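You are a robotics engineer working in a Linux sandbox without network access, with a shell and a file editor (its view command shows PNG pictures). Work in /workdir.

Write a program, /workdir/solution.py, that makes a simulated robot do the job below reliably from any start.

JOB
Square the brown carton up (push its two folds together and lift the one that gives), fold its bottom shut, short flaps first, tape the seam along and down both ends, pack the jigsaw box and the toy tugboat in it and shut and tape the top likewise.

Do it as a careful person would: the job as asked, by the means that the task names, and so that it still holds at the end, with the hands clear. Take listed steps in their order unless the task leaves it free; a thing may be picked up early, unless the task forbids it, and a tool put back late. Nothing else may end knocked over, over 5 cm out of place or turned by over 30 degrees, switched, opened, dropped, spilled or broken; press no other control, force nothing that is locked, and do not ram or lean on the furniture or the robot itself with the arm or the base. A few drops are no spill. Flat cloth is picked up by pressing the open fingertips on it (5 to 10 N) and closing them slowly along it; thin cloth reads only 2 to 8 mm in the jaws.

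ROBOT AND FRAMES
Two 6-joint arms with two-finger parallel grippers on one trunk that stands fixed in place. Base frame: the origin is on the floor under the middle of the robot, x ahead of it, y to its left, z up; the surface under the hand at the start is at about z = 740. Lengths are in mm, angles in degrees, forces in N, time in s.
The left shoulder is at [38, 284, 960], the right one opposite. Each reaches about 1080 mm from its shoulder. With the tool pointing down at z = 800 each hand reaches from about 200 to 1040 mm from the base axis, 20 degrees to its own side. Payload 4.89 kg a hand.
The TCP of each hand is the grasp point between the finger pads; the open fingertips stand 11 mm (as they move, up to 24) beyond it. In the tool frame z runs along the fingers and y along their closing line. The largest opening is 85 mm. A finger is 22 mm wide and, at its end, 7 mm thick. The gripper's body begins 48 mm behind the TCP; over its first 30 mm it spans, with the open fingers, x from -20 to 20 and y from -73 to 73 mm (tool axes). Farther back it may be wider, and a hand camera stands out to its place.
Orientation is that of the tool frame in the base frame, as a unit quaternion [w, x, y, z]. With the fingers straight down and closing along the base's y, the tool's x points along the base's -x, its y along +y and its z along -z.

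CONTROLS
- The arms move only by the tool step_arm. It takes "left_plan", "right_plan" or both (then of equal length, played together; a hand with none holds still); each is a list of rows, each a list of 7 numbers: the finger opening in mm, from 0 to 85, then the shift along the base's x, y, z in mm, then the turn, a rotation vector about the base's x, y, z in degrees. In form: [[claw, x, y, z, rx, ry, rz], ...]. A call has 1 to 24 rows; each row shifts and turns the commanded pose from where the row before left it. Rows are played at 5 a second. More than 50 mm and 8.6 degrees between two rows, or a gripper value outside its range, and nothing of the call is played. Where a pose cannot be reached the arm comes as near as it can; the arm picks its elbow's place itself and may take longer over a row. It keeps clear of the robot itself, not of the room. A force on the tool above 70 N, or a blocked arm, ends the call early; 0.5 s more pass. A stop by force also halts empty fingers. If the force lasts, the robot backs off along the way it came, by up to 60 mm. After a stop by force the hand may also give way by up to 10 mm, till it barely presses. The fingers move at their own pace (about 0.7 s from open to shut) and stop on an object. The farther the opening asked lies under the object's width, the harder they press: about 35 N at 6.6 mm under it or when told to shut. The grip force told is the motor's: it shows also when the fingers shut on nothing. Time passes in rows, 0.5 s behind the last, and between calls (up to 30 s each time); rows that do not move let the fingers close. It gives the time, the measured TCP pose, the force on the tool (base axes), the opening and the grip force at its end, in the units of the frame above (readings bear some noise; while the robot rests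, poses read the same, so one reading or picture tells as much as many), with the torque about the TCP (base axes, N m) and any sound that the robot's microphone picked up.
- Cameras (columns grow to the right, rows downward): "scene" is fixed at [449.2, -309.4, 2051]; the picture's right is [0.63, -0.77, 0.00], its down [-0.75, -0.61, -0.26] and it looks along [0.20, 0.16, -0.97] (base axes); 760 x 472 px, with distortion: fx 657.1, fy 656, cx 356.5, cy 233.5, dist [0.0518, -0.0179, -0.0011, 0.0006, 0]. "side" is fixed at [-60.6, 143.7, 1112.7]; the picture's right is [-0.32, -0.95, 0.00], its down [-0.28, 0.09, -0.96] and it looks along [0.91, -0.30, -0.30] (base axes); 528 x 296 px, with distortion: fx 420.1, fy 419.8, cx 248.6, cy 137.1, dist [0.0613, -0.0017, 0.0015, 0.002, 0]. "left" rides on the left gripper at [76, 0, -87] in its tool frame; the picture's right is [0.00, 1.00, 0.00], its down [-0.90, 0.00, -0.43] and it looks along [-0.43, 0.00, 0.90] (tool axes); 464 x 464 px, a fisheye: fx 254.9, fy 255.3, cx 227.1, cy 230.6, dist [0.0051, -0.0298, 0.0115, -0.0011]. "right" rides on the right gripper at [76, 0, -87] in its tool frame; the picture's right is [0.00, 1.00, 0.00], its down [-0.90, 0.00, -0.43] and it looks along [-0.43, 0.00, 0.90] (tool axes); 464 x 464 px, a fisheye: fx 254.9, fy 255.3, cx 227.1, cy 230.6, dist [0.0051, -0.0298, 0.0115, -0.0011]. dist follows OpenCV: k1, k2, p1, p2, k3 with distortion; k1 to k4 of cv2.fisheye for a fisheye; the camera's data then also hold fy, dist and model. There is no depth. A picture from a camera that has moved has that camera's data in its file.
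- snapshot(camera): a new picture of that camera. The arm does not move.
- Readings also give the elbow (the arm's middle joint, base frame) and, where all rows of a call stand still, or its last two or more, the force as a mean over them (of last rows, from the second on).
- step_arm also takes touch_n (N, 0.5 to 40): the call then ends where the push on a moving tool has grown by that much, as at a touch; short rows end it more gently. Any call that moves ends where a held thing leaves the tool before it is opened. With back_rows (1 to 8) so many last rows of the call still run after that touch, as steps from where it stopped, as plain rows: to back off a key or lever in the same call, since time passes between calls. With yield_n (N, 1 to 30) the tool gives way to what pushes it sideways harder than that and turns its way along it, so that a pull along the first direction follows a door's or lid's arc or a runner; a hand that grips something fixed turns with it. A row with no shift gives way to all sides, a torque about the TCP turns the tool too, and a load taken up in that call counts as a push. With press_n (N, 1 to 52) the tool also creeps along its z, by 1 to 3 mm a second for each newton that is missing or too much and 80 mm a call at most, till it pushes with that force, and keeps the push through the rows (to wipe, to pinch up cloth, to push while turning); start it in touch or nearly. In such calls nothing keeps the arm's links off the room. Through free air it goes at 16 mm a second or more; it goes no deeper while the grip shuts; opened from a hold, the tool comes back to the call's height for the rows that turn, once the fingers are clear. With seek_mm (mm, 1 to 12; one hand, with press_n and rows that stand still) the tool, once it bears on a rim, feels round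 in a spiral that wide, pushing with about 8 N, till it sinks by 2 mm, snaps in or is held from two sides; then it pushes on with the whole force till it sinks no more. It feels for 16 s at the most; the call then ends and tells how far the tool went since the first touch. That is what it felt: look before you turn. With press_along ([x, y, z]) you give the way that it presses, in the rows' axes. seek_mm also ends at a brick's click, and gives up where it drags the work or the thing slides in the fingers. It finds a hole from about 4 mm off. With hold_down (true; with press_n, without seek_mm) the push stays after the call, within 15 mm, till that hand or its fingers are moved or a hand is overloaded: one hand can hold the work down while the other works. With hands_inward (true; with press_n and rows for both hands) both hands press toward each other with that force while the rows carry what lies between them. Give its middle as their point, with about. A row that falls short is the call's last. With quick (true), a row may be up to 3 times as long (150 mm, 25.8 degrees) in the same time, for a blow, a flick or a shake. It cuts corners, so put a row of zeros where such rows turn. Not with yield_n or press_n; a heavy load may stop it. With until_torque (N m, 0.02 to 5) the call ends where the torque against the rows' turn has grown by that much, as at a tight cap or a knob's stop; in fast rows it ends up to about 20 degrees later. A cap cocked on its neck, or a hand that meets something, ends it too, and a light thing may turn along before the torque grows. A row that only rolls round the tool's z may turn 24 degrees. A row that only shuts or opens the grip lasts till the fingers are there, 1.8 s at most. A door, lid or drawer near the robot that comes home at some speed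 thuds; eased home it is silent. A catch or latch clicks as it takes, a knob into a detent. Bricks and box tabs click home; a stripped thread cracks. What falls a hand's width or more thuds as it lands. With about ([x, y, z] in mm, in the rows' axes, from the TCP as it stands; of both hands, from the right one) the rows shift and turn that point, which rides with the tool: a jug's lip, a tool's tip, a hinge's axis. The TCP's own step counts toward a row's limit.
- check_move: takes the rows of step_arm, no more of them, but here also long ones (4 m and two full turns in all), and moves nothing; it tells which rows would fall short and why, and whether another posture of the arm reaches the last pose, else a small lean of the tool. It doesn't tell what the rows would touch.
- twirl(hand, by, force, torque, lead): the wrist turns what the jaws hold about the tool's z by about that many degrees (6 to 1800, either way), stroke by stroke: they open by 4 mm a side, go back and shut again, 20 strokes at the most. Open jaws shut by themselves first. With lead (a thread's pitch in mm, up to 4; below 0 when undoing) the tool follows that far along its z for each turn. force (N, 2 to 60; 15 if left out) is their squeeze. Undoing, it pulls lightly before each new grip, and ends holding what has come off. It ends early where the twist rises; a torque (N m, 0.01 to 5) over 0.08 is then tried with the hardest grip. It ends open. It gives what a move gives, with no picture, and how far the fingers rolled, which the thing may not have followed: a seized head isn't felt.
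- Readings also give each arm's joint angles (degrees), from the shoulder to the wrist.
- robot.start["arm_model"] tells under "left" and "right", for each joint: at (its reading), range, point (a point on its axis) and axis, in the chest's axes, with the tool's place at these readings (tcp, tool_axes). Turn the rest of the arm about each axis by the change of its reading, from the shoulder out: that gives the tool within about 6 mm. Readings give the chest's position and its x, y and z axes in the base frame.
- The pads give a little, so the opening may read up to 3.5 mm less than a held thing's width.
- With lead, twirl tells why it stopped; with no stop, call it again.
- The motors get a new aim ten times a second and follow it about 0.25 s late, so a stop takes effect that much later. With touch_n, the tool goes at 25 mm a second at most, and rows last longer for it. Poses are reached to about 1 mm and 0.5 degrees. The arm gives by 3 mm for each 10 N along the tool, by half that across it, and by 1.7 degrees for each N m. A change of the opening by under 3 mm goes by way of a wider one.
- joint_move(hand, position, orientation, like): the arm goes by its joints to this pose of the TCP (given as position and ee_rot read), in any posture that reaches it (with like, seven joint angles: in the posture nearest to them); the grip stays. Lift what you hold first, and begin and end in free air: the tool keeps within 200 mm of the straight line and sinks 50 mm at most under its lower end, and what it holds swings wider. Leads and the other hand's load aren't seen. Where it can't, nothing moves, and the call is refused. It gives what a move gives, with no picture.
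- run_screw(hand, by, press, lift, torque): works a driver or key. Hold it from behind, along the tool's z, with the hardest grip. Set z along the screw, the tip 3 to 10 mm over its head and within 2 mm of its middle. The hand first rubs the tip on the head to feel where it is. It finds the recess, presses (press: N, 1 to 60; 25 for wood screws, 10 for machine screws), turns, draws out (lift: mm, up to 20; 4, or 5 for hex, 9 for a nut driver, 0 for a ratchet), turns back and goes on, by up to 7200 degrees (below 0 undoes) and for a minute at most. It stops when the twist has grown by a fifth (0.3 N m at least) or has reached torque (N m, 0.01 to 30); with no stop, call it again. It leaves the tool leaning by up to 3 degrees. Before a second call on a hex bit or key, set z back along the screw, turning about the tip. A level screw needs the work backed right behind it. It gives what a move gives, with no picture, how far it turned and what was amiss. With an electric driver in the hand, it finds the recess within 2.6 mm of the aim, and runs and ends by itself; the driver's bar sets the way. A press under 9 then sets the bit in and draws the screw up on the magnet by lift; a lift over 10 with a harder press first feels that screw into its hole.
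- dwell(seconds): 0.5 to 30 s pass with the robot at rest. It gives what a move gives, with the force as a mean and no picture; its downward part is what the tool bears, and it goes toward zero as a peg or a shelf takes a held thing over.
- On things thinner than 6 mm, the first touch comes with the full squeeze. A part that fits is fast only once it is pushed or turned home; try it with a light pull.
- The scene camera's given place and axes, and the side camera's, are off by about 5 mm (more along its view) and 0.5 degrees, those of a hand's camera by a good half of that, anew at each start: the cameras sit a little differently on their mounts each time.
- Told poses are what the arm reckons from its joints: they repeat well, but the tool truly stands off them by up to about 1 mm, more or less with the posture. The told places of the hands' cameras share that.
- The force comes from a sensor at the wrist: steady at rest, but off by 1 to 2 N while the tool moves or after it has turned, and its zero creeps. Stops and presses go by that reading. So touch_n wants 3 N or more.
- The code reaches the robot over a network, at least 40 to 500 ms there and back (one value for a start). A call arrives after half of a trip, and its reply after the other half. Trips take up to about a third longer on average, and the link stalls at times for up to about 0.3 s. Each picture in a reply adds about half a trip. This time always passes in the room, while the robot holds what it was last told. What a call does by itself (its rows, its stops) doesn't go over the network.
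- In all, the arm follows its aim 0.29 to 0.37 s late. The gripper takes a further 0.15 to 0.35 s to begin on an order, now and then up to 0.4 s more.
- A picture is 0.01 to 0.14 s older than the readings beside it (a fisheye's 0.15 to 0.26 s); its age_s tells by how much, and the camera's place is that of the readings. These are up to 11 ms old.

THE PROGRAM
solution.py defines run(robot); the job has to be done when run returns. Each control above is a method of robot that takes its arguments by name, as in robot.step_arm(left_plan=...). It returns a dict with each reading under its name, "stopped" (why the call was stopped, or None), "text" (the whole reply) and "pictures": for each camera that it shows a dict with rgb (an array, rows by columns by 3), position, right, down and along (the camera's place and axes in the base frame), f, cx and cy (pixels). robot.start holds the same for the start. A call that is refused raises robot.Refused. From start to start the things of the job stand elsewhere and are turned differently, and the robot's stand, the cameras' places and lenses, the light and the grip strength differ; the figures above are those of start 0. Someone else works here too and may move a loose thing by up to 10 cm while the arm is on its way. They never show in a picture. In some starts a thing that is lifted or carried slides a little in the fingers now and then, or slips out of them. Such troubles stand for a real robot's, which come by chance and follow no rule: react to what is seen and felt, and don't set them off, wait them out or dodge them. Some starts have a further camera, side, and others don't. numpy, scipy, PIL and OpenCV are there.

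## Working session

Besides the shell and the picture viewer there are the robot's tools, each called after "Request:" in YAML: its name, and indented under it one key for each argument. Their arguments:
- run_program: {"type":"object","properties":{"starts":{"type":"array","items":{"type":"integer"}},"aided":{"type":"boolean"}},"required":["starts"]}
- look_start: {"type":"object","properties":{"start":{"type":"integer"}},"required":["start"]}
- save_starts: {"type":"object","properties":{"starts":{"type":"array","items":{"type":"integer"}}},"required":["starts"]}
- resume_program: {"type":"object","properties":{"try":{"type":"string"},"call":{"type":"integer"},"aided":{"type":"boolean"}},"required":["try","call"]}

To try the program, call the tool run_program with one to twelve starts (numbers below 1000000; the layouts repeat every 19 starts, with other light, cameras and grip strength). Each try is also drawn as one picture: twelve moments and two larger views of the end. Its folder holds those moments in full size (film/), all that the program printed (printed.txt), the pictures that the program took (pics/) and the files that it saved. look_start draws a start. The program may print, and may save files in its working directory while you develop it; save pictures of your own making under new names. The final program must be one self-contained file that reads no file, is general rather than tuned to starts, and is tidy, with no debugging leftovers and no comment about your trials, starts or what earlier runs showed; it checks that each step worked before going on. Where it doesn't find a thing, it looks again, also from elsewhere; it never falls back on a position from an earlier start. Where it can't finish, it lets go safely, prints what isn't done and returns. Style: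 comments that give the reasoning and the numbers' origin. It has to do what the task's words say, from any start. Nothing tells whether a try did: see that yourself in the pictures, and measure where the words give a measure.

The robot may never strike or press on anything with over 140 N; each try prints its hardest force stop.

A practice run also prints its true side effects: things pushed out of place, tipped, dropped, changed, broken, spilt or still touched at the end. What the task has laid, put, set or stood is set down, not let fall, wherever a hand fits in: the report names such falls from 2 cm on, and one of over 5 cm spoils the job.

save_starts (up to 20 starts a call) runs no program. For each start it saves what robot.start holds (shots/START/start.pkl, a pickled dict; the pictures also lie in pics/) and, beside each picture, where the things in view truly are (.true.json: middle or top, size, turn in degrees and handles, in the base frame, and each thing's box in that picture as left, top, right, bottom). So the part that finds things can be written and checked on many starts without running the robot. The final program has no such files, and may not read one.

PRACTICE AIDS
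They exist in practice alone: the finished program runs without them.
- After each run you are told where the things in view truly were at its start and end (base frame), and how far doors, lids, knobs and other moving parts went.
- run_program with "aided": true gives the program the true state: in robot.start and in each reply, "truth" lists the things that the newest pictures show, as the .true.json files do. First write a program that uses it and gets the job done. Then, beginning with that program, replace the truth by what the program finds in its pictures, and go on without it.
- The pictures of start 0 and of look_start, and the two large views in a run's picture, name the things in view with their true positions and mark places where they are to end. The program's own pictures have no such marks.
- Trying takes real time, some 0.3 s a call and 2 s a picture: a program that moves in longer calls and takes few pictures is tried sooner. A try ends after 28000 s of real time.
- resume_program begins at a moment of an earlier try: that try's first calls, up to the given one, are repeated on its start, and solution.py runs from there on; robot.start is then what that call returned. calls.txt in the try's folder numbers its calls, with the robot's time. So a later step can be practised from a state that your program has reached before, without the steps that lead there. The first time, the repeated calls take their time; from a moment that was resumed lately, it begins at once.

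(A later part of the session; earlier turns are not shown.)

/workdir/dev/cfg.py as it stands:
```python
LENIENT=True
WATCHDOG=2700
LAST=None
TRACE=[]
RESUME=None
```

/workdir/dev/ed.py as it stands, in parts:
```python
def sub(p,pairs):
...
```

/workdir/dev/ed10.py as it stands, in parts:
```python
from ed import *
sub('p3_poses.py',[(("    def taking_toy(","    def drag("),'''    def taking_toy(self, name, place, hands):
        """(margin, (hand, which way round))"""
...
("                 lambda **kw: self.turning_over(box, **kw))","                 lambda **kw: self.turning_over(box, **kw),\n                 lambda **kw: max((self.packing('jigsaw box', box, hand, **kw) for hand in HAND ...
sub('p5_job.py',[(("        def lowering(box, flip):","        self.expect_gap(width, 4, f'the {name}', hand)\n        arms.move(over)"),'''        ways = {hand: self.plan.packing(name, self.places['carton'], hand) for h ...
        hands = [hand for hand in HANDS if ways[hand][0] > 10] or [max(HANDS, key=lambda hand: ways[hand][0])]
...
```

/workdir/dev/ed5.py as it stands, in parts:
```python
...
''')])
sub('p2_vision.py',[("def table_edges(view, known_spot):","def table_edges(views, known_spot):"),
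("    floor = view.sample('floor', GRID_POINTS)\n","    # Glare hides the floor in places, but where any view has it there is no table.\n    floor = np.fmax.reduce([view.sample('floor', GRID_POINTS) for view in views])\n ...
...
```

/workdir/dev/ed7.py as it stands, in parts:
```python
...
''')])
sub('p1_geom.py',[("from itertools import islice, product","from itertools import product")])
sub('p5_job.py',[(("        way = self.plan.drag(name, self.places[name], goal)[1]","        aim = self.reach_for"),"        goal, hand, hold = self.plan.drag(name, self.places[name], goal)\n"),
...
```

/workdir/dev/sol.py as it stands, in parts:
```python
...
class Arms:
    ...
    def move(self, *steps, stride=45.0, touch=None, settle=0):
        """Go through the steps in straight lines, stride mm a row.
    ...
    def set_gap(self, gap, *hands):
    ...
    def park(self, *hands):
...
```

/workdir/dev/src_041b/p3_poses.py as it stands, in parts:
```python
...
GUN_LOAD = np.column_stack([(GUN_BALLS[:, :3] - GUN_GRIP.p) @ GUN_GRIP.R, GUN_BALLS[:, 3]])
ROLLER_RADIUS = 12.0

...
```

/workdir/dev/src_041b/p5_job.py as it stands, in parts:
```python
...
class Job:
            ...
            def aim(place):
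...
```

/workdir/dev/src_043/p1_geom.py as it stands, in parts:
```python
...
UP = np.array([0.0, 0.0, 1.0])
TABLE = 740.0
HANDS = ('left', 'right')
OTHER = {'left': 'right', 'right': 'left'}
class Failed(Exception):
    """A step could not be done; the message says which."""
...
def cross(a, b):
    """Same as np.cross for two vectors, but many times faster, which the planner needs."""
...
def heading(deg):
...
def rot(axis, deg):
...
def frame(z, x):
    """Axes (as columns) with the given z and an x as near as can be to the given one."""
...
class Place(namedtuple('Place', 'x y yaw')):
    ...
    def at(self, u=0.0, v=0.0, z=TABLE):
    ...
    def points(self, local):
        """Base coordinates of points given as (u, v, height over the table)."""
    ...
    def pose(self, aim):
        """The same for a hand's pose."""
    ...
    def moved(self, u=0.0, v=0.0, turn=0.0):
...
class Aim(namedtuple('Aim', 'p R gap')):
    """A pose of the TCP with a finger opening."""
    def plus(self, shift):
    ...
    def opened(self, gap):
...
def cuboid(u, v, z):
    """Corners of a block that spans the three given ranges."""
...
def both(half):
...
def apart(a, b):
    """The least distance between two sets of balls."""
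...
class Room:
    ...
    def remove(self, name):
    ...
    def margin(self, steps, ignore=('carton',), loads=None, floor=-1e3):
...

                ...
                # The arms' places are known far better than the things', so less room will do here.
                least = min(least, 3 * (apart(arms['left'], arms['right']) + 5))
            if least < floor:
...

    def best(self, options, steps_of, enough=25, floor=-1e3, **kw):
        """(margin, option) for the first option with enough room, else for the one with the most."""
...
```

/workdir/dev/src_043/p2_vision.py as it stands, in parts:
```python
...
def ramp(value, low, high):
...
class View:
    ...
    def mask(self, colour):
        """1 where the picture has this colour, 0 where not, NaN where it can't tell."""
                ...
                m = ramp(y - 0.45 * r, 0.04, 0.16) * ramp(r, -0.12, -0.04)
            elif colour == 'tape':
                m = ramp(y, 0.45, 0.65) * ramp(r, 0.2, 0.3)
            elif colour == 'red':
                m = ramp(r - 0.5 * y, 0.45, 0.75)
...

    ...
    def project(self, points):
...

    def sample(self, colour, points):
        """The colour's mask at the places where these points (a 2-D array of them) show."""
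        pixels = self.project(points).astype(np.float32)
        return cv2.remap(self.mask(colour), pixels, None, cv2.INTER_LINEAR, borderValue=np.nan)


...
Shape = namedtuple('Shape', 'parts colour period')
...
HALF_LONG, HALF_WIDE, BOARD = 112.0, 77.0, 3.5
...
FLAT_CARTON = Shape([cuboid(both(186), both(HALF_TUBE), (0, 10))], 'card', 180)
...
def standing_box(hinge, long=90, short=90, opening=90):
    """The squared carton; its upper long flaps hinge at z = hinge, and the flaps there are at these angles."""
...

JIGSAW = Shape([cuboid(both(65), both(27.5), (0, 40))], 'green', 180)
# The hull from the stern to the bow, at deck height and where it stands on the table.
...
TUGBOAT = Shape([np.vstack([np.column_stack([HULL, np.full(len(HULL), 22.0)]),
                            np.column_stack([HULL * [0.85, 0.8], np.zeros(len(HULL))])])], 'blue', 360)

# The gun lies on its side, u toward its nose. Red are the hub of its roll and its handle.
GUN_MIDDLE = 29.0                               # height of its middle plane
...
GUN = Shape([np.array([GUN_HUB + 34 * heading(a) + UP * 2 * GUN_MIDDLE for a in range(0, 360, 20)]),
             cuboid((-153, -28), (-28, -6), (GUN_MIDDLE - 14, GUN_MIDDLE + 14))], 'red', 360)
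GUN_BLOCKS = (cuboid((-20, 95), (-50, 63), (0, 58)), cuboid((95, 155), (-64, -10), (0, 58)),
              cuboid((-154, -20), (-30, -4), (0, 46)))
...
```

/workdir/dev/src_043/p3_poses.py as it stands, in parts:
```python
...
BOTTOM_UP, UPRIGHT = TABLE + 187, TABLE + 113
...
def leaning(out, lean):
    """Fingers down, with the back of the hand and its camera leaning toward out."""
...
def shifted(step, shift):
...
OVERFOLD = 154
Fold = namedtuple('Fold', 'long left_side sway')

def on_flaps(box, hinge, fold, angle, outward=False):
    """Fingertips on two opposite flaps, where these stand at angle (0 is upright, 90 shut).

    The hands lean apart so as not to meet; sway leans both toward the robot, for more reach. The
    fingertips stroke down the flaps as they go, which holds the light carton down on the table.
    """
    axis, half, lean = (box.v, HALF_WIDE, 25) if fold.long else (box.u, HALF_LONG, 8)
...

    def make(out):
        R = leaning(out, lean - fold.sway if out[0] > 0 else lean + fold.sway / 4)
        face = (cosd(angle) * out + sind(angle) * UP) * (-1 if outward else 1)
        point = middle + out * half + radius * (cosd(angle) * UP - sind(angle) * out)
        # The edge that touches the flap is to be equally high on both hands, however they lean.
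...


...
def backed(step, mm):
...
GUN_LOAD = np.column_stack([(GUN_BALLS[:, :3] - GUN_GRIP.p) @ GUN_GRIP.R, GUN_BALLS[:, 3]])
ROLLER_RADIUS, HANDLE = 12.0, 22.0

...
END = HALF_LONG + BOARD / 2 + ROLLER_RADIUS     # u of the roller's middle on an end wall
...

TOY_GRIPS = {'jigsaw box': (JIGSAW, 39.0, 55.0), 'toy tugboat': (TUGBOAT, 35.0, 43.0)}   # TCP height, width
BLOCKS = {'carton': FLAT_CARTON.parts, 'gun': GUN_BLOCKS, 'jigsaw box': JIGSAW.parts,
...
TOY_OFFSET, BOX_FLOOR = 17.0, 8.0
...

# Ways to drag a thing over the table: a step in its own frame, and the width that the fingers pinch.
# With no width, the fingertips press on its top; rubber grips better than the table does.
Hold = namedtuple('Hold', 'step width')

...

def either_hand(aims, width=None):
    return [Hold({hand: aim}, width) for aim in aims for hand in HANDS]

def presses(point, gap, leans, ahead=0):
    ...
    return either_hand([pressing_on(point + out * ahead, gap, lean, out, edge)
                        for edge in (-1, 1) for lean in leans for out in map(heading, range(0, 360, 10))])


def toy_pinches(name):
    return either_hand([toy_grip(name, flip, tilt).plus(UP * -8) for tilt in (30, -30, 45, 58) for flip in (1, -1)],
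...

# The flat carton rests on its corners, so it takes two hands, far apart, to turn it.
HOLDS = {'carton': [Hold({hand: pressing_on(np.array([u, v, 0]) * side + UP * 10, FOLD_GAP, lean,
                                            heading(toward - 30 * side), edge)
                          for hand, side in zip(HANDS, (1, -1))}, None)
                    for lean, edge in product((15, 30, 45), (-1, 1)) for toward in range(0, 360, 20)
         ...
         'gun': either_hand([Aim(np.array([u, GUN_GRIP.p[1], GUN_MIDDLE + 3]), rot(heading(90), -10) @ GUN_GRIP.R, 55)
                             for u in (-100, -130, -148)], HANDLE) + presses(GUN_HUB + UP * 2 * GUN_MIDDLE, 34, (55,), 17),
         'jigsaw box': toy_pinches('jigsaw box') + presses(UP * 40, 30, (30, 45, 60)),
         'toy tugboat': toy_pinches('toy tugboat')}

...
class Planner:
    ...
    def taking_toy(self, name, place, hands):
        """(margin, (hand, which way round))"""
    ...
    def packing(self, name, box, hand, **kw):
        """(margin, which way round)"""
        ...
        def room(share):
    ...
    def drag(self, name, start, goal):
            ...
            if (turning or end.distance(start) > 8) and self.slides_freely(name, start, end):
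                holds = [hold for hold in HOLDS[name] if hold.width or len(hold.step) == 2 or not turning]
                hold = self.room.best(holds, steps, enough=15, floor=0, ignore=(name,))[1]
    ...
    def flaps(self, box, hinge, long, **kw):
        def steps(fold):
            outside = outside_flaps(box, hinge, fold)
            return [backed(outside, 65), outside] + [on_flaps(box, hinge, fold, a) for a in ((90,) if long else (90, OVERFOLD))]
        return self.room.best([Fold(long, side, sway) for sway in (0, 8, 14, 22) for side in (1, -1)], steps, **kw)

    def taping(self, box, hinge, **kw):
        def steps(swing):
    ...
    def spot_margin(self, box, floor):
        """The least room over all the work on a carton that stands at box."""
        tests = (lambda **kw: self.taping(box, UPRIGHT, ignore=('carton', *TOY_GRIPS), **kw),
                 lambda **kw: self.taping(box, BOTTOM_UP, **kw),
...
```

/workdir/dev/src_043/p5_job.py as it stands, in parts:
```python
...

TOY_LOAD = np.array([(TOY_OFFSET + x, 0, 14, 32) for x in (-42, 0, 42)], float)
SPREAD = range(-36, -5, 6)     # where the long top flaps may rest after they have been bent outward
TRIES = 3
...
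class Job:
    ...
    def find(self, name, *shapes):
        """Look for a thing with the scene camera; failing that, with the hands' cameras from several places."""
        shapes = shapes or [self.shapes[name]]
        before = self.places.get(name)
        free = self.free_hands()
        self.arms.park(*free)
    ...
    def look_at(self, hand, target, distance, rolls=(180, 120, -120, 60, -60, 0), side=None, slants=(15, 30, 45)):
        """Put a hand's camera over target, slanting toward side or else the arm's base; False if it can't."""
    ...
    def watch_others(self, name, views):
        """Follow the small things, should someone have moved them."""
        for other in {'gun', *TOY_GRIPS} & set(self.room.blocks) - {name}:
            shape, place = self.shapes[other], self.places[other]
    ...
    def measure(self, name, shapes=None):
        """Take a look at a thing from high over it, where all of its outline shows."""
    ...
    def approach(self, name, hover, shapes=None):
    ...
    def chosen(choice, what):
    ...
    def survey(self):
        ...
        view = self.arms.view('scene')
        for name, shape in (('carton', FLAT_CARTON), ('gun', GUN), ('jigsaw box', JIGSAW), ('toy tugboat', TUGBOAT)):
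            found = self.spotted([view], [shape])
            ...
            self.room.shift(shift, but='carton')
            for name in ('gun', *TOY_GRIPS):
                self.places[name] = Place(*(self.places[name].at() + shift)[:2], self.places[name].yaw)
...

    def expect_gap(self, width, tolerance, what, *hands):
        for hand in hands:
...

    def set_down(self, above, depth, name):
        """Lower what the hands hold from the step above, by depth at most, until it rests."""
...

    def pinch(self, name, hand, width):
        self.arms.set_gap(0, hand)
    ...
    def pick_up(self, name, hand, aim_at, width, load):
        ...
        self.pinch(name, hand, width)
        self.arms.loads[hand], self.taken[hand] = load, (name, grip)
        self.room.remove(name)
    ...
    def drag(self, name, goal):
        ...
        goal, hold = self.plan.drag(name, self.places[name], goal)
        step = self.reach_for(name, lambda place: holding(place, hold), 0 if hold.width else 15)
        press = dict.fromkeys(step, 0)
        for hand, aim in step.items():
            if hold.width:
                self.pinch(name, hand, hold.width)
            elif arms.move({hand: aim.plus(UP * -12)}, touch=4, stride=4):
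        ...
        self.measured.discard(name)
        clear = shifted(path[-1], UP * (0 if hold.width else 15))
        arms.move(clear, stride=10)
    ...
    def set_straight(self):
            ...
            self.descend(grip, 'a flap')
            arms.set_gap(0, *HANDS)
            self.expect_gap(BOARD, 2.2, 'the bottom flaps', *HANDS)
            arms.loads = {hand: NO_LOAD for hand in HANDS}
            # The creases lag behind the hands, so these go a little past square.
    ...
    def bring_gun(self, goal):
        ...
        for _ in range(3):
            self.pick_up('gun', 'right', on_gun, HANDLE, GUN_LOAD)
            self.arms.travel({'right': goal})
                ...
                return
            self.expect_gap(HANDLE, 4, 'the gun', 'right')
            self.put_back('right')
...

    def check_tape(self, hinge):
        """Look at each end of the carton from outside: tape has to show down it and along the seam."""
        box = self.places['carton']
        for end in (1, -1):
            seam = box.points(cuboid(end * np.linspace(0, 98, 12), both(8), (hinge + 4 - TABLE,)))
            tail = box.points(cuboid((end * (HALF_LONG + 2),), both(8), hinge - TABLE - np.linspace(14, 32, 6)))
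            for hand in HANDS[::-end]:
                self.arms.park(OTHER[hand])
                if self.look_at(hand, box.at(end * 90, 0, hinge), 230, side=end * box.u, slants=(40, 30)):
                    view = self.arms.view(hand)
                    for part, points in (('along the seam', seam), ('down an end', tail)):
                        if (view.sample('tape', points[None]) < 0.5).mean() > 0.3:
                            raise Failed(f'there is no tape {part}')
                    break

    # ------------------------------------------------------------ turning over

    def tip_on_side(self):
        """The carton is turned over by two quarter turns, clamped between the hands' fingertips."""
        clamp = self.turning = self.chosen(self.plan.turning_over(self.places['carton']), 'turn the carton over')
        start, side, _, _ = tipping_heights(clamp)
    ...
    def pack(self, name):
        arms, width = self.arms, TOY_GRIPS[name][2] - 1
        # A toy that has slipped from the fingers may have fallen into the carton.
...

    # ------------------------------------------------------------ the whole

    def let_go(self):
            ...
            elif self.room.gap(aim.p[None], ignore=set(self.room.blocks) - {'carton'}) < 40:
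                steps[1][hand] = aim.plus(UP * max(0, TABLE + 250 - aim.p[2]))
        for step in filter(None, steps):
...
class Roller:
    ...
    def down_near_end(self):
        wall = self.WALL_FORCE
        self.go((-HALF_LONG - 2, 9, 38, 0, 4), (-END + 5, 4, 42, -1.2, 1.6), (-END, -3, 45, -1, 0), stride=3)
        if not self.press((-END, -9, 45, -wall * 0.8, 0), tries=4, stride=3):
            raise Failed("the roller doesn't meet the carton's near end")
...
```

```bash
cd /workdir/dev
cat > e.py <<'E'
from ed import sub
sub('p1_geom.py',[("3 * (apart(arms['left'], arms['right']) + 5))","3 * (apart(arms['left'], arms['right']) - 2))")])
sub('p2_vision.py',[
("""            elif colour == 'tape':
                m = ramp(y, 0.45, 0.65) * ramp(r, 0.2, 0.3)
""",""),
('''    def sample(self, colour, points):
        """The colour's mask at the places where these points (a 2-D array of them) show."""
        pixels = self.project(points).astype(np.float32)
        return cv2.remap(self.mask(colour), pixels, None, cv2.INTER_LINEAR, borderValue=np.nan)
''','''    def _at(self, image, points):
        return cv2.remap(image, self.project(points).astype(np.float32), None, cv2.INTER_LINEAR, borderValue=np.nan)

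    def sample(self, colour, points):
        """The colour's mask at the places where these points (a 2-D array of them) show."""
        return self._at(self.mask(colour), points)

    def difference(self, first, second):
        """How unlike the picture is at two rows of points, in colour and in brightness."""
        looks = [self._at(np.float32(image), np.array([first, second])) for image in (self.red, self.yellow, self.light / 2)]
        return sum(np.abs(a - b) for a, b in looks)
'''),
(("JIGSAW = Shape","# The gun lies on its side"),
'''# Each toy as it lies at first, and on its side, as it may lie after a fall. The boat is known by its hull.
HULL = [(u, side * v) for u, v in ((-53, 15), (-25, 20), (8, 22.5), (32, 15), (53, 1)) for side in (-1, 1)]
TOYS = {'jigsaw box': [Shape([cuboid(both(65), both(wide / 2), (0, high))], 'green', 180) for wide, high in ((55, 40), (40, 55))],
        'toy tugboat': [Shape([np.array([(u, v, z) for u, v in HULL for z in (0, 21)])], 'blue', 360),
                        Shape([np.array([(u, v, 22.5 + z) for u, z in HULL for v in both(10.5)])], 'blue', 360)]}

''')])
sub('p3_poses.py',[
("Fold = namedtuple('Fold', 'long left_side sway')","""Fold = namedtuple('Fold', 'long left_side sways')
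SWAYS = [(0, 0), (8, 0), (14, 0), (22, 0), (8, 8), (14, 8), (14, 14), (22, 14), (22, 22)]"""),
("""    The hands lean apart so as not to meet; sway leans both toward the robot, for more reach. The
    fingertips stroke down the flaps as they go, which holds the light carton down on the table.
""","""    The hands lean apart so as not to meet. A sway leans both toward the robot for more reach, but
    brings the wrists together, so there is one for open flaps and one for shut ones. The fingertips
    stroke down the flaps as they go, which holds the light carton down on the table.
"""),
("""
    def make(out):
        R = leaning(out, lean - fold.sway if out[0] > 0 else lean + fold.sway / 4)
""","""    sway = np.interp(angle, (-20, 60), fold.sways)

    def make(out):
        R = leaning(out, lean - sway if out[0] > 0 else lean + sway / 4)
"""),
(("TOY_GRIPS = {","# Ways to drag a thing"),
'''# Each thing as an obstacle; the boat's block leaves room for its cabin when it lies on its side.
BLOCKS = {'carton': FLAT_CARTON.parts, 'gun': GUN_BLOCKS, 'jigsaw box': TOYS['jigsaw box'][0].parts,
          'toy tugboat': [cuboid(both(54), both(23), (0, 46))]}
FOOTPRINTS = {name: np.vstack([cuboid(*np.linspace(block.min(0), block.max(0), 7).T[:2], (10,)) for block in blocks])
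              for name, blocks in BLOCKS.items()}
# The toys lie across the carton, side by side. Their u in it leaves room for a finger between them,
# for the hand's knuckles at the ends, and for the short flaps to swing past.
TOY_PLACES = {'jigsaw box': 25.0, 'toy tugboat': -46.0}
TOY_GRIP_U = {'jigsaw box': 0.0, 'toy tugboat': 6.0}    # at the middle, or where the hull is widest
BOX_FLOOR = 8.0


def toy_grip(flip, tilt=-14.0):
    """Fingertips 6 mm over the table, so that a toy may slide a good way before it is lost.

    flip tells toward which end the camera is. With the camera's side tilted up by 14 degrees, the
    hand has about 10 mm to spare toward either long flap when the toy is on the carton's floor.
    """
    along = heading(0) * flip
    return Aim(UP * (26 + max(0, abs(tilt) - 14) / 8), rot(cross(UP, along), tilt) @ frame(-UP, along), 81)


def on_toy(name, place, flip):
    return place.moved(TOY_GRIP_U[name]).pose(toy_grip(flip))


def into_box(name, box, hand, flip):
    """The toy over the flaps, even if it hangs 50 mm low, and on the carton's floor."""
    inside = {hand: box.moved(TOY_PLACES[name], 0, 90).pose(toy_grip(flip)).plus(UP * BOX_FLOOR).opened(0)}
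    return [shifted(inside, UP * 235), inside]


'''),
("""a step in its own frame, and the width that the fingers pinch.
# With no width, the fingertips press on its top; rubber grips better than the table does.
Hold = namedtuple('Hold', 'step width')""","""a step in its own frame, and whether the fingers pinch it.
# If not, the fingertips press on its top; rubber grips better than the table does.
Hold = namedtuple('Hold', 'step pinch')"""),
("""def either_hand(aims, width=None):
    return [Hold({hand: aim}, width) for""","""def either_hand(aims, pinch):
    return [Hold({hand: aim}, pinch) for"""),
("for out in map(heading, range(0, 360, 10))])","for out in map(heading, range(0, 360, 10))], False)"),
(("def toy_pinches(name)","# The flat carton rests"),"""TOY_PINCHES = either_hand([toy_grip(flip, tilt) for tilt in (30, -30, 45, 58) for flip in (1, -1)], True)
"""),
("zip(HANDS, (1, -1))}, None)","zip(HANDS, (1, -1))}, False)"),
("(-100, -130, -148)], HANDLE)","(-100, -130, -148)], True)"),
("toy_pinches('jigsaw box')","TOY_PINCHES"),("toy_pinches('toy tugboat')","TOY_PINCHES"),
("if hold.width or len","if hold.pinch or len"),
(("            return [backed(outside, 65), outside] + [on","    def taping"),
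"""            angles = (30, 90) if long else (30, 80, 110, OVERFOLD)
            return [backed(outside, 65), outside] + [on_flaps(box, hinge, fold, angle) for angle in angles]
        return self.room.best([Fold(long, side, sways) for sways in SWAYS for side in (1, -1)], steps, **kw)

"""),
("*TOY_GRIPS), **kw","*TOYS), **kw"),
("ROLLER_RADIUS, HANDLE = 12.0, 22.0","ROLLER_RADIUS = 12.0")])
sub('p5_job.py',[
("TOY_LOAD = np.array([(TOY_OFFSET + x, 0, 14, 32) for x in (-42, 0, 42)], float)\n",
 "TOY_LOAD = np.array([(x, 0, 22, 36) for x in (-42, 0, 42)], float)     # with room for it to slide down\n"
 "# What the fingers may read on each thing: its widths where they pinch it, less 3.5 mm for the pads.\n"
 "GRIP_WIDTHS = {'carton': (1.3, 5.7), 'gun': (18, 26), 'jigsaw box': (35, 58), 'toy tugboat': (17, 48)}\n"),
("shapes = shapes or [self.shapes[name]]\n        before","shapes = shapes or TOYS.get(name) or [self.shapes[name]]\n        before"),
("{'gun', *TOY_GRIPS} &","{'gun', *TOYS} &"),
("for name, shape in (('carton', FLAT_CARTON), ('gun', GUN), ('jigsaw box', JIGSAW), ('toy tugboat', TUGBOAT)):",
 "for name, (shape, *_) in {'carton': [FLAT_CARTON], 'gun': [GUN], **TOYS}.items():"),
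("for name in ('gun', *TOY_GRIPS):","for name in ('gun', *TOYS):"),
("        shapes = shapes or [self.shapes[name]]\n\n        def best","        shapes = shapes or TOYS.get(name) or [self.shapes[name]]\n\n        def best"),
(("    def expect_gap","    def set_down"),'''    def expect_held(self, name, *hands):
        least, most = GRIP_WIDTHS[name]
        for hand in hands:
            if not least < self.arms.pose(hand).gap < most:
                raise Failed(f"the {hand} hand isn't holding the {name}")

    def pinch(self, name, *hands):
        self.arms.set_gap(0, *hands)
        self.expect_held(name, *hands)

'''),
(("    def pinch(self, name, hand, width)","        self.arms.loads[hand], self.taken[hand] = load"),
'''    def pick_up(self, name, hand, aim_at, load):
        grip = self.reach_for(name, lambda place: {hand: aim_at(place)})[hand]
        self.pinch(name, hand)
'''),
("0 if hold.width else 15)\n        press","0 if hold.pinch else 15)\n        press"),
("""            if hold.width:
                self.pinch(name, hand, hold.width)""","""            if hold.pinch:
                self.pinch(name, hand)"""),
("(0 if hold.width else 15))","(0 if hold.pinch else 15))"),
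("""            arms.set_gap(0, *HANDS)
            self.expect_gap(BOARD, 2.2, 'the bottom flaps', *HANDS)
""","""            self.pinch('carton', *HANDS)
"""),
("self.expect_gap(BOARD, 2.2, 'the bottom flaps', *HANDS)","self.expect_held('carton', *HANDS)"),
("on_gun, HANDLE, GUN_LOAD","on_gun, GUN_LOAD"),
("self.expect_gap(HANDLE, 4, 'the gun', 'right')","self.expect_held('gun', 'right')"),
(("    def check_tape","    # ------------------------------------------------------------ turning over"),
'''    def check_tape(self, hinge):
        """Look at each end of the carton from outside: tape has to show down it and along the seam.

        It is orange, or white with glare, so it is known by being unlike the card to either side.
        """
        box = self.places['carton']
        for end in (1, -1):
            parts = {'along the seam': box.points(cuboid(end * np.linspace(0, 98, 15), (0,), (hinge + 4 - TABLE,))),
                     'down an end': box.points(cuboid((end * (HALF_LONG + 2),), (0,), hinge - TABLE - np.arange(12, 33, 2)))}
            for hand in HANDS[::-end]:
                self.arms.park(OTHER[hand])
                if self.look_at(hand, box.at(end * 90, 0, hinge), 230, side=end * box.u, slants=(40, 30)):
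                    view = self.arms.view(hand)
                    for part, line in parts.items():
                        unlike = np.array([view.difference(line + box.v * v, line + box.v * v * 5) for v in both(9)])
                        if (unlike < 0.06).mean() > 0.4:
                            raise Failed(f'there is no tape {part}')
                    break

'''),
(("        arms, width = self.arms, TOY_GRIPS","    # ------------------------------------------------------------ the whole"),
'''        arms, shapes = self.arms, [standing_box(UPRIGHT, long, 0) for long in SPREAD]
        if self.again:      # a toy that has slipped from the fingers may have fallen into the carton
            middle = self.measure('carton', shapes).at()
            if any(self.look_at(hand, middle, 330) and self.in_carton(name, hand) for hand in HANDS):
                self.room.remove(name)
                return
        ways = {hand: self.plan.packing(name, self.places['carton'], hand) for hand in HANDS}
        hands = [hand for hand in HANDS if ways[hand][0] > 10] or [max(HANDS, key=lambda hand: ways[hand][0])]
        self.fetch(name, lambda place: self.plan.taking_toy(name, place, hands)[0])
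        hand, flip = self.plan.taking_toy(name, self.places[name], hands)[1]
        self.pick_up(name, hand, lambda place: on_toy(name, place, flip), TOY_LOAD)
        flip = self.chosen(ways[hand], f'pack the {name}')
        box = self.approach('carton', lambda box: into_box(name, box, hand, flip)[0], shapes)
        over, inside = into_box(name, box, hand, flip)
        self.expect_held(name, hand)
        arms.move(over)
        # A toy that has slid down or turned in the fingers meets the floor up to 70 mm early, and is
        # then pressed level. The walls' rim would be met 100 mm early.
        if not arms.move(shifted(inside, UP * 12), stride=10, touch=6):
            self.set_down(shifted(inside, UP * 12), 26, name)
        elif arms.aims[hand].p[2] < inside[hand].p[2] + 80:
            arms.move(inside, stride=4, touch=10)
        else:
            raise Failed(f"the {name} doesn't go into the carton")
        arms.loads.pop(hand, None)
        del self.taken[hand]
        loose = arms.pose(hand).gap + 13
        arms.set_gap(loose, hand)
        arms.move({hand: over[hand].opened(loose)}, stride=25, settle=1)
        if not self.in_carton(name, hand):
            raise Failed(f"the {name} doesn't show in the carton")

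'''),
("max(0, TABLE + 250 - aim.p[2])","max(0, TABLE + 290 - aim.p[2])"),
('''        self.go((-HALF_LONG - 2, 9, 38, 0, 4), (-END + 5, 4, 42, -1.2, 1.6), (-END, -3, 45, -1, 0), stride=3)
''','''        corner = [(-HALF_LONG - 2, 9, 38, 0, 4), (-END + 5, 4, 42, -1.2, 1.6), (-END, -3, 45, -1, 0)]
        self.error[0] = min(self.error[0], self.error[0] / 2)
        for _ in range(4):      # pressed down, the gun bends back over the carton, and may stay on top of it
            if self.go(*corner, stride=3)[1] < 5:
                break
            corner = corner[-1:]
            self.error[0] -= 4
''')])
E
python3 e.py; grep -n "TOY_GRIPS\|JIGSAW\|TUGBOAT\|expect_gap\|HANDLE\|\.width" ../src/*.py *.py | grep -v "^sol.py\|^e[0-9d.]\|^t[0-9]*.py" | cut -c1-140; cat mock.py | sed -n 24,70p
```

```text
f1.py:6:    job.note('carton',d['brown carton'],FLAT_CARTON); job.note('gun',d['red tape gun'],GUN); job.note('jigsaw box',d['jigsaw box'],J
f1.py:13:            try: g=home if back else P.nearer(name,p,room_at); e,ho=P.drag(name,p,g); print(i,name,'m%.0f'%m,np.round(p),'->',np.ro
f1.py:19:    for n in TOY_GRIPS: f(n,lambda p:P.taking_toy(n,p,HANDS)[0])
lay.py:19:    r.put('jigsaw box',d['jigsaw box'],*JIGSAW.parts); r.put('toy tugboat',d['toy tugboat'],cuboid(both(54),both(23),(0,46))); r.p
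mock.py:17:                s.r[h+'_ee_rot']=[w,x,y,z]; s.r[h+'_position']=p; s.r[h+'_finger_gap']=g if g>0 else s.width; s.r[h+'_joint angle
mock.py:19:            m=min(apart(A['left'],A['right'])+5,*[s.job.room.clearance(A[h][:FIRST_FINGER],('carton','gun',*TOY_GRIPS),True) for 
mock.py:47:def pinch(s,name,hand,width): s.arms.robot.width=width; s.arms.set_gap(0,hand)
mock.py:48:Job.pinch=pinch; Job.expect_gap=lambda *a:None; Job.gun_in_hand=lambda s:np.zeros(3); Job.in_carton=lambda s,n,h:n not in s.room.
mock.py:56:    job.note('carton',d['brown carton'],FLAT_CARTON); job.note('gun',d['red tape gun'],GUN); job.note('jigsaw box',d['jigsaw box'
s8.py:11:def row(b): return [round(x) for x in (P.footing(b,114,79),P.taping(b,UPRIGHT,ignore=('carton',*TOY_GRIPS))[0],P.taping(b,BOTTOM_UP
tv.py:16:    for n,sh in(('brown carton',FLAT_CARTON),('jigsaw box',JIGSAW),('toy tugboat',TUGBOAT),('red tape gun',GUN),('leaflet',LEAFLET)
FP=0; rs=np.random.RandomState(1)
mv=Arms.move
def move(s,*steps,touch=None,**k):
    f=sys._getframe(1); f=f.f_back if f.f_code.co_name=='nudge' else f; c=f.f_code.co_name
    if rs.rand()<FP and 'let_go' not in where(): raise Failed('random '+where())
    if touch and c in('set_down','square','drag','put_back','let_go') and touch<6:
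        share={'square':.57 if len(steps[0])==1 and abs(list(steps[0].values())[0].p[2]-s.aims[list(steps[0])[0]].p[2])>10 else .5,'let_go':.3}.get(c,.5)
        mv(s,{h:a._replace(p=s.aims[h].p+share*(a.p-s.aims[h].p)) for h,a in steps[0].items()},**k); return True
    return mv(s,*steps,**k)
Arms.move=move
def force(s,h):
    c=sys._getframe(1).f_code.co_name; l=sys._getframe(1).f_locals
    return UP*l['force'] if c=='hold_down' else l['across']*(11 if h=='left' else -11) if c=='tip' else np.zeros(3)
Arms.force=force
def press(s,*stops,**k): s.go(*stops); return True
Roller.press=press
def check(s,name,hands,shapes=None):
    s.measured.add(name)
    if shapes and len(shapes)>1:
        cur=np.vstack(s.shapes[name].parts); s.note(name,s.places[name],min(shapes,key=lambda x:np.abs(np.vstack(x.parts)-cur).sum()))
    return True
Job.confirm=lambda *a:None
Job.check=check
def pinch(s,name,hand,width): s.arms.robot.width=width; s.arms.set_gap(0,hand)
Job.pinch=pinch; Job.expect_gap=lambda *a:None; Job.gun_in_hand=lambda s:np.zeros(3); Job.in_carton=lambda s,n,h:n not in s.room.blocks
class V:
    def sample(s,c,p): return np.ones(p.shape[:2])
Arms.view=lambda s,c:V()
sol.fold_span_=fold_span
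for a in sys.argv[1:]:
    if a.startswith('f='): FP=float(a[2:]); sol.TRIES=8; continue
    i=int(a); r,d=room_of(i); rb=Rob(i); job=rb.job=Job(rb); job.room.blocks=r.blocks; job.room.edges=r.edges; t0=time.time()
    job.note('carton',d['brown carton'],FLAT_CARTON); job.note('gun',d['red tape gun'],GUN); job.note('jigsaw box',d['jigsaw box'],JIGSAW); job.note('toy tugboat',d['toy tugboat'],TUGBOAT)
    job.survey=lambda:(job.arms.nudge({h:UP*max(0,1070-job.arms.aims[h].p[2]) for h in HANDS}),job.arms.park(*HANDS))
    print('layout',i,end=': ',flush=True); job.work(); print('   sim %.0f s, cpu %.0f s'%(rb.rows/5,time.time()-t0),rb.worst,flush=True)
```

```bash
cd /workdir; ls; ls dev | head -80; wc -l src/*; cat dev/hook.py; cat dev/mk.py; cat dev/build.py
```

```text
__pycache__
dev
pics
runs
shots
solution.py
src
start0
build.py
cam.py
cfg.py
e.py
e1.py
e10.py
e11.py
e12.py
e13.py
e14.py
e15.py
e16.py
e17.py
e18.py
e19.py
e2.py
e20.py
e3.py
e4.py
e5.py
e6.py
e7.py
e8.py
e9.py
ed.py
ed1.py
ed10.py
ed2.py
ed3.py
ed4.py
ed5.py
ed6.py
ed7.py
ed8.py
ed9.py
f1.py
f2.py
g16.py
gunpos.py
hook.py
l.sh
lay.pkl
lay.py
lib0.py
mk.py
mock.py
o1.txt
o2.txt
rd.py
s8.py
sol.py
src_041
src_041b
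src_042
src_043
t.py
t2.py
t3.py
t4.py
t5.py
t6.py
t7.py
t8.py
tv.py
v.py
vv.py
wd.py
why.py
   305 src/p1_geom.py
   336 src/p2_vision.py
   469 src/p3_poses.py
   196 src/p4_arms.py
   848 src/p5_job.py
  2154 total
# ======== development hook: logging, checkpoints, watchdog
import os as _os, pickle as _pk, time as _time, threading as _th, traceback as _tb, base64 as _b64
_LOG=open('log.txt','a'); _T0=_time.time()
def log(*a): print(*a,file=_LOG,flush=True)
def _r(v,n=0): return str(np.round(np.asarray(v,float),n).astype(int if n==0 else float).tolist()).replace(' ','')
class _Spy:
    def __init__(s,robot,n): s._r=robot; s.n=n; s.start=robot.start; s.Refused=robot.Refused; s.T={}; s.t=0; s._see(robot.start); s.pics=0
    def _see(s,r):
        s.t=r.get('t',s.t)
        if r.get('truth'): s.T={**s.T,**{o['name']:o for o in r['truth']}}; s.now={o['name']:o for o in r['truth']}
    def __getattr__(s,k):
        def f(**kw):
            s.n+=1; r=getattr(s._r,k)(**kw); s._see(r)
            odd=[l for l in r['text'].split('\n') if l and not l.startswith(('stops so far','left_','right_','chest','t:','truth','left joints allow','right joints allow')) and 'as much as was asked' not in l]
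            if k=='snapshot':
                s.pics+=1; _pk.dump((r['pictures'][kw['camera']],_JOB.arms.reading and {q:v for q,v in _JOB.arms.reading.items() if q not in('pictures','truth')},dict(s.T),_JOB.arms.camera_errors.get(kw['camera'])),open(f'v{s.n:03d}_{kw["camera"]}.pkl','wb'))
            elif odd and odd!=['heard: rip'] and not(kw.get('touch_n') and len(odd)==1 and 'touch' in odd[0] and _os.environ.get('x','1')=='0'): log(f'   !{s.n}',' | '.join(odd).replace('; the commanded pose is now the measured one','')[:150])
            return r
        return f
def _state(T):
    s=''; c=T.get('brown carton')
    if c: s+=f"C{_r(c['centre'])} y{c['yaw']:.0f} t{c['tilt']:.0f} "
    for n in sorted(T):
        if 'now' in T[n] and 'carton' in n and abs(T[n]['now'])>1.5:
            w=n.split()[2:]
            if w[1]=='wall':
                if w[0]=='left': s+=f"W={T[n]['now']:.0f} "
            else: s+=('K' if w[0]=='back' else w[0][0].upper())+w[1][0]+f"={T[n]['now']:.0f} "
    return s
def _true(T,name,shape):
    o=T.get({'carton':'brown carton','gun':'red tape gun'}.get(name,name))
    if not o: return None
    P=Place(*o['centre'][:2],o['yaw'])
    if name!='carton': return P
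    if shape is FLAT_CARTON: return P.moved(75)
    k=T.get('brown carton back wall')
    if o['tilt']<45: return P.moved(75*cosd(180-k['now'])) if k else P
    k=T.get('brown carton back wall'); l=T.get('brown carton left wall')
    if not k: return None
    d=(np.array(k['centre'])-o['centre']); return Place(*(np.array(o['centre'])+d/2)[:2],o['yaw'])
def _wrap(cls,name,after):
    f=getattr(cls,name)
    def g(self,*a,**k):
        r=f(self,*a,**k); after(self,r,*a,**k); return r
    setattr(cls,name,g)
_fit=[None]
_refine0=refine
def refine(*a,**k):
    r=_refine0(*a,**k)
    if _fit[0] is None or r.match>_fit[0].match: _fit[0]=r
    return r
def _after_check(job,ok,name,*a,**k):
    p=job.places[name]; t=_true(_SPY.T,name,job.shapes[name]); f=_fit[0]; _fit[0]=None
    log(f'  check#{_SPY.n} {name} {ok} m{f.match:.2f} s{f.seen:.2f}',_r(p),'' if t is None else 'err'+_r([p.x-t.x,p.y-t.y,wrap(p.yaw-t.yaw,180)],1),_state(_SPY.T) if name=='carton' else '')
_wrap(Job,'check',_after_check)
_wrap(Job,'find',lambda job,r,name,*a: log(f'  find#{_SPY.n}',name,_r(job.places[name])))
_wrap(Job,'plan_standing',lambda job,r,*a: log('  spot',_r(job.spot),'landing',_r(r)))
_wrap(Job,'calibrate_cameras',lambda job,p: log('  calib err',_true(_SPY.T,'carton',FLAT_CARTON) and _r(np.array(job.places['carton'])-_true(_SPY.T,'carton',FLAT_CARTON),1)))
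_wrap(Job,'survey',lambda job,p: log('  edges',[(round(np.degrees(np.arctan2(n[1],n[0]))),round(o)) for n,o in job.room.edges],'leaflet',_r(job.room.blocks['leaflet'][0][0]),'true',_SPY.T.get('leaflet') and _r(_SPY.T['leaflet']['centre']),'shift',_r(job.scene_error)))
_wrap(Job,'gun_in_hand',lambda job,p: log('  gun in hand',_r(np.nan_to_num(p,posinf=999),1)))
_wrap(Job,'drag',lambda job,p,n,g: log('  dragged',n,'goal',_r(g),'now',_r(job.places[n])))
_wrap(Job,'let_go',lambda job,p: log('  let go',_state(_SPY.T)))
_contrast=contrast
def contrast(*a):
    r=_contrast(*a)
    if sys._getframe(1).f_code.co_name=='confirm': log(f'  confirm#{_SPY.n} {r[0][0]/max(r[1][0],.001):.2f}/{r[1][0]:.2f}')
    return r
_sample=View.sample
def _s(self,c,p):
    r=_sample(self,c,p); f=sys._getframe(1).f_code.co_name
    if f=='check_tape': log(f'  tape#{_SPY.n} missing {(r<0.5).mean():.2f} unknown {np.isnan(r).mean():.2f}')
    if f=='in_carton': log(f'  toy area {np.nansum(r)*25:.0f}')
    return r
View.sample=_s
if LENIENT:
    def _soft(name):
        f=getattr(Job,name)
        def g(self,*a):
            try: return f(self,*a)
            except Failed as e: log('  SOFT',name,e)
        setattr(Job,name,g)
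    _soft('check_tape')
    _gih=Job.gun_in_hand; Job.gun_in_hand=lambda self:np.nan_to_num(_gih(self),posinf=0)*0
    _inc=Job.in_carton; Job.in_carton=lambda self,n,h:_inc(self,n,h) or n not in self.room.blocks
    _cf=Job.confirm
    def _c(self,name,hands):
        try: _cf(self,name,hands)
        except Failed as e:
            t=_true(_SPY.T,name,self.shapes[name]); log('  SOFT confirm',name,t and round(t.distance(self.places[name])))
            if t and t.distance(self.places[name])>15 and name!='carton': raise
    Job.confirm=_c
_mv=Arms.move
def _move(self,*steps,**k):
    if TRACE and len(steps)>5 and sys._getframe(1).f_code.co_name in TRACE:
        for st in steps:
            r=_mv(self,st,**k); log('    ',_state(_SPY.T),*[_r(self.force(h)) for h in HANDS])
            if r: return r
        return False
    return _mv(self,*steps,**k)
import sys
if TRACE: Arms.move=_move
_wrap(Planner,'flaps',lambda s,r,*a,**k: None if k else log('   way',r[1],round(r[0])) if sys._getframe(2).f_code.co_name=='fold' and TRACE else None)
_RL=[]
_wrap(Roller,'go',lambda s,r,*a,**k: _RL.append(f'{a[-1][0]:.0f},{a[-1][1]:.0f}:{r[0]:.1f},{r[1]:.1f}'+('' if not s.error.any() else f'e{s.error[0]:.0f},{s.error[1]:.0f}')))
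def run(robot):
    global _JOB,_SPY
    t=_th.Timer(WATCHDOG,lambda:_os._exit(3)); t.daemon=True; t.start()
    _SPY=spy=_Spy(robot,0); _JOB=job=Job(spy); first=0
    if RESUME:
        d=_pk.loads(_b64.b64decode(RESUME)); first=d['step']; spy.n=d['n']; spy.T={**d['T'],**spy.T}
        job.room.blocks,job.room.edges=d['room']; job.arms.camera_errors=d.get('cams',{})
        for k,v in d['job'].items(): setattr(job,k,_unpack(v))
        job.arms.aims={h:Aim(*v) for h,v in d['aims'].items()}; job.arms.told=dict(job.arms.aims)
        if job.shapes['carton'].parts[0].shape==FLAT_CARTON.parts[0].shape and np.allclose(job.shapes['carton'].parts[0],FLAT_CARTON.parts[0]): job.shapes['carton']=FLAT_CARTON
    def checkpoint(k,name):
        if _RL: log('  roller',' '.join(_RL)); _RL.clear()
        log(f'== {k} {name} call {spy.n} t={spy.t:.0f} real={_time.time()-_T0:.0f}',_state(spy.T))
        _pk.dump(dict(cams=job.arms.camera_errors,step=k,n=spy.n,T=spy.T,room=(job.room.blocks,job.room.edges),aims={h:tuple(v) for h,v in job.arms.aims.items()},
            job={k:_pack(v) for k,v in vars(job).items() if k not in('room','plan','arms','steps')}),open(f'ck{k}.pkl','wb'))
    steps=job.steps()
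    def wrapped(k,name,f):
        def g():
            checkpoint(k,name)
            try: return f()
            except Exception as e:
                if _RL: log('  roller',' '.join(_RL)); _RL.clear()
                fr=[x for x in _tb.extract_tb(e.__traceback__) if x.name not in('g','<lambda>')]
                log(f'  FAIL#{spy.n}',repr(e),' < '.join(f'{x.name}:{x.lineno}' for x in fr[::-1][:5]),_state(spy.T)); raise
        return g
    job.steps=lambda:[(n,wrapped(k,n,f)) for k,(n,f) in enumerate(steps)][first:LAST]
    try:
        if hasattr(job,'work'): job.work()
        else:
            for n,f in job.steps(): f()
    except Exception as e: log('ABORT',repr(e))
    job.arms.view('scene')
    checkpoint(99,'end')
def _pack(v):
    if isinstance(v,tuple) and hasattr(v,'_fields'): return ('@',type(v).__name__,tuple(_pack(x) for x in v))
    if isinstance(v,dict): return {k:_pack(x) for k,x in v.items()}
    return v
def _unpack(v):
    if isinstance(v,tuple) and len(v)==3 and isinstance(v[0],str) and v[0]=='@': return globals()[v[1]](*[_unpack(x) for x in v[2]])
    if isinstance(v,dict): return {k:_unpack(x) for k,x in v.items()}
    return v
#!/usr/bin/env python3
"mk.py [last=N] [run step] : dev build of solution.py; with run+step resumes from that checkpoint"
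import sys,glob,base64,pickle,os
sys.path.insert(0,'/workdir/dev'); from rd import *
a=sys.argv[1:]; last=None; wd=2400
for x in list(a):
    if x.startswith('last='): last=int(x[5:]); a.remove(x)
    if x.startswith('wd='): wd=int(x[3:]); a.remove(x)
res=None; trace=[]; soft='soft' in a
if soft: a.remove('soft')
for x in list(a):
    if x.startswith('trace='): trace=x[6:].split(','); a.remove(x)
if a:
    run=rundirs(a[0])[0]; b=open(f'{run}/ck{a[1]}.pkl','rb').read(); res=base64.b64encode(b).decode(); print('resume',os.path.basename(run),'call',pickle.loads(b)['n'])
open('/workdir/dev/cfg.py','w').write(f'LENIENT={soft}\nWATCHDOG={wd}\nLAST={last}\nTRACE={trace}\nRESUME={res!r}\n')
os.system('/workdir/dev/build.py cfg.py hook.py')
#!/usr/bin/env python3
"build.py [devfile] : src/p*.py -> dev/sol.py (importable) and ../solution.py"
import glob,sys
s=''.join(open(f).read() for f in sorted(glob.glob('/workdir/src/p[0-9]*.py')))
open('/workdir/dev/sol.py','w').write(s)
if len(sys.argv)>1:
    if sys.argv[1]!='final':
        for f in sys.argv[1:]: s+='\n'+open('/workdir/dev/'+f).read()
    compile(s,'solution.py','exec'); open('/workdir/solution.py','w').write(s)
```

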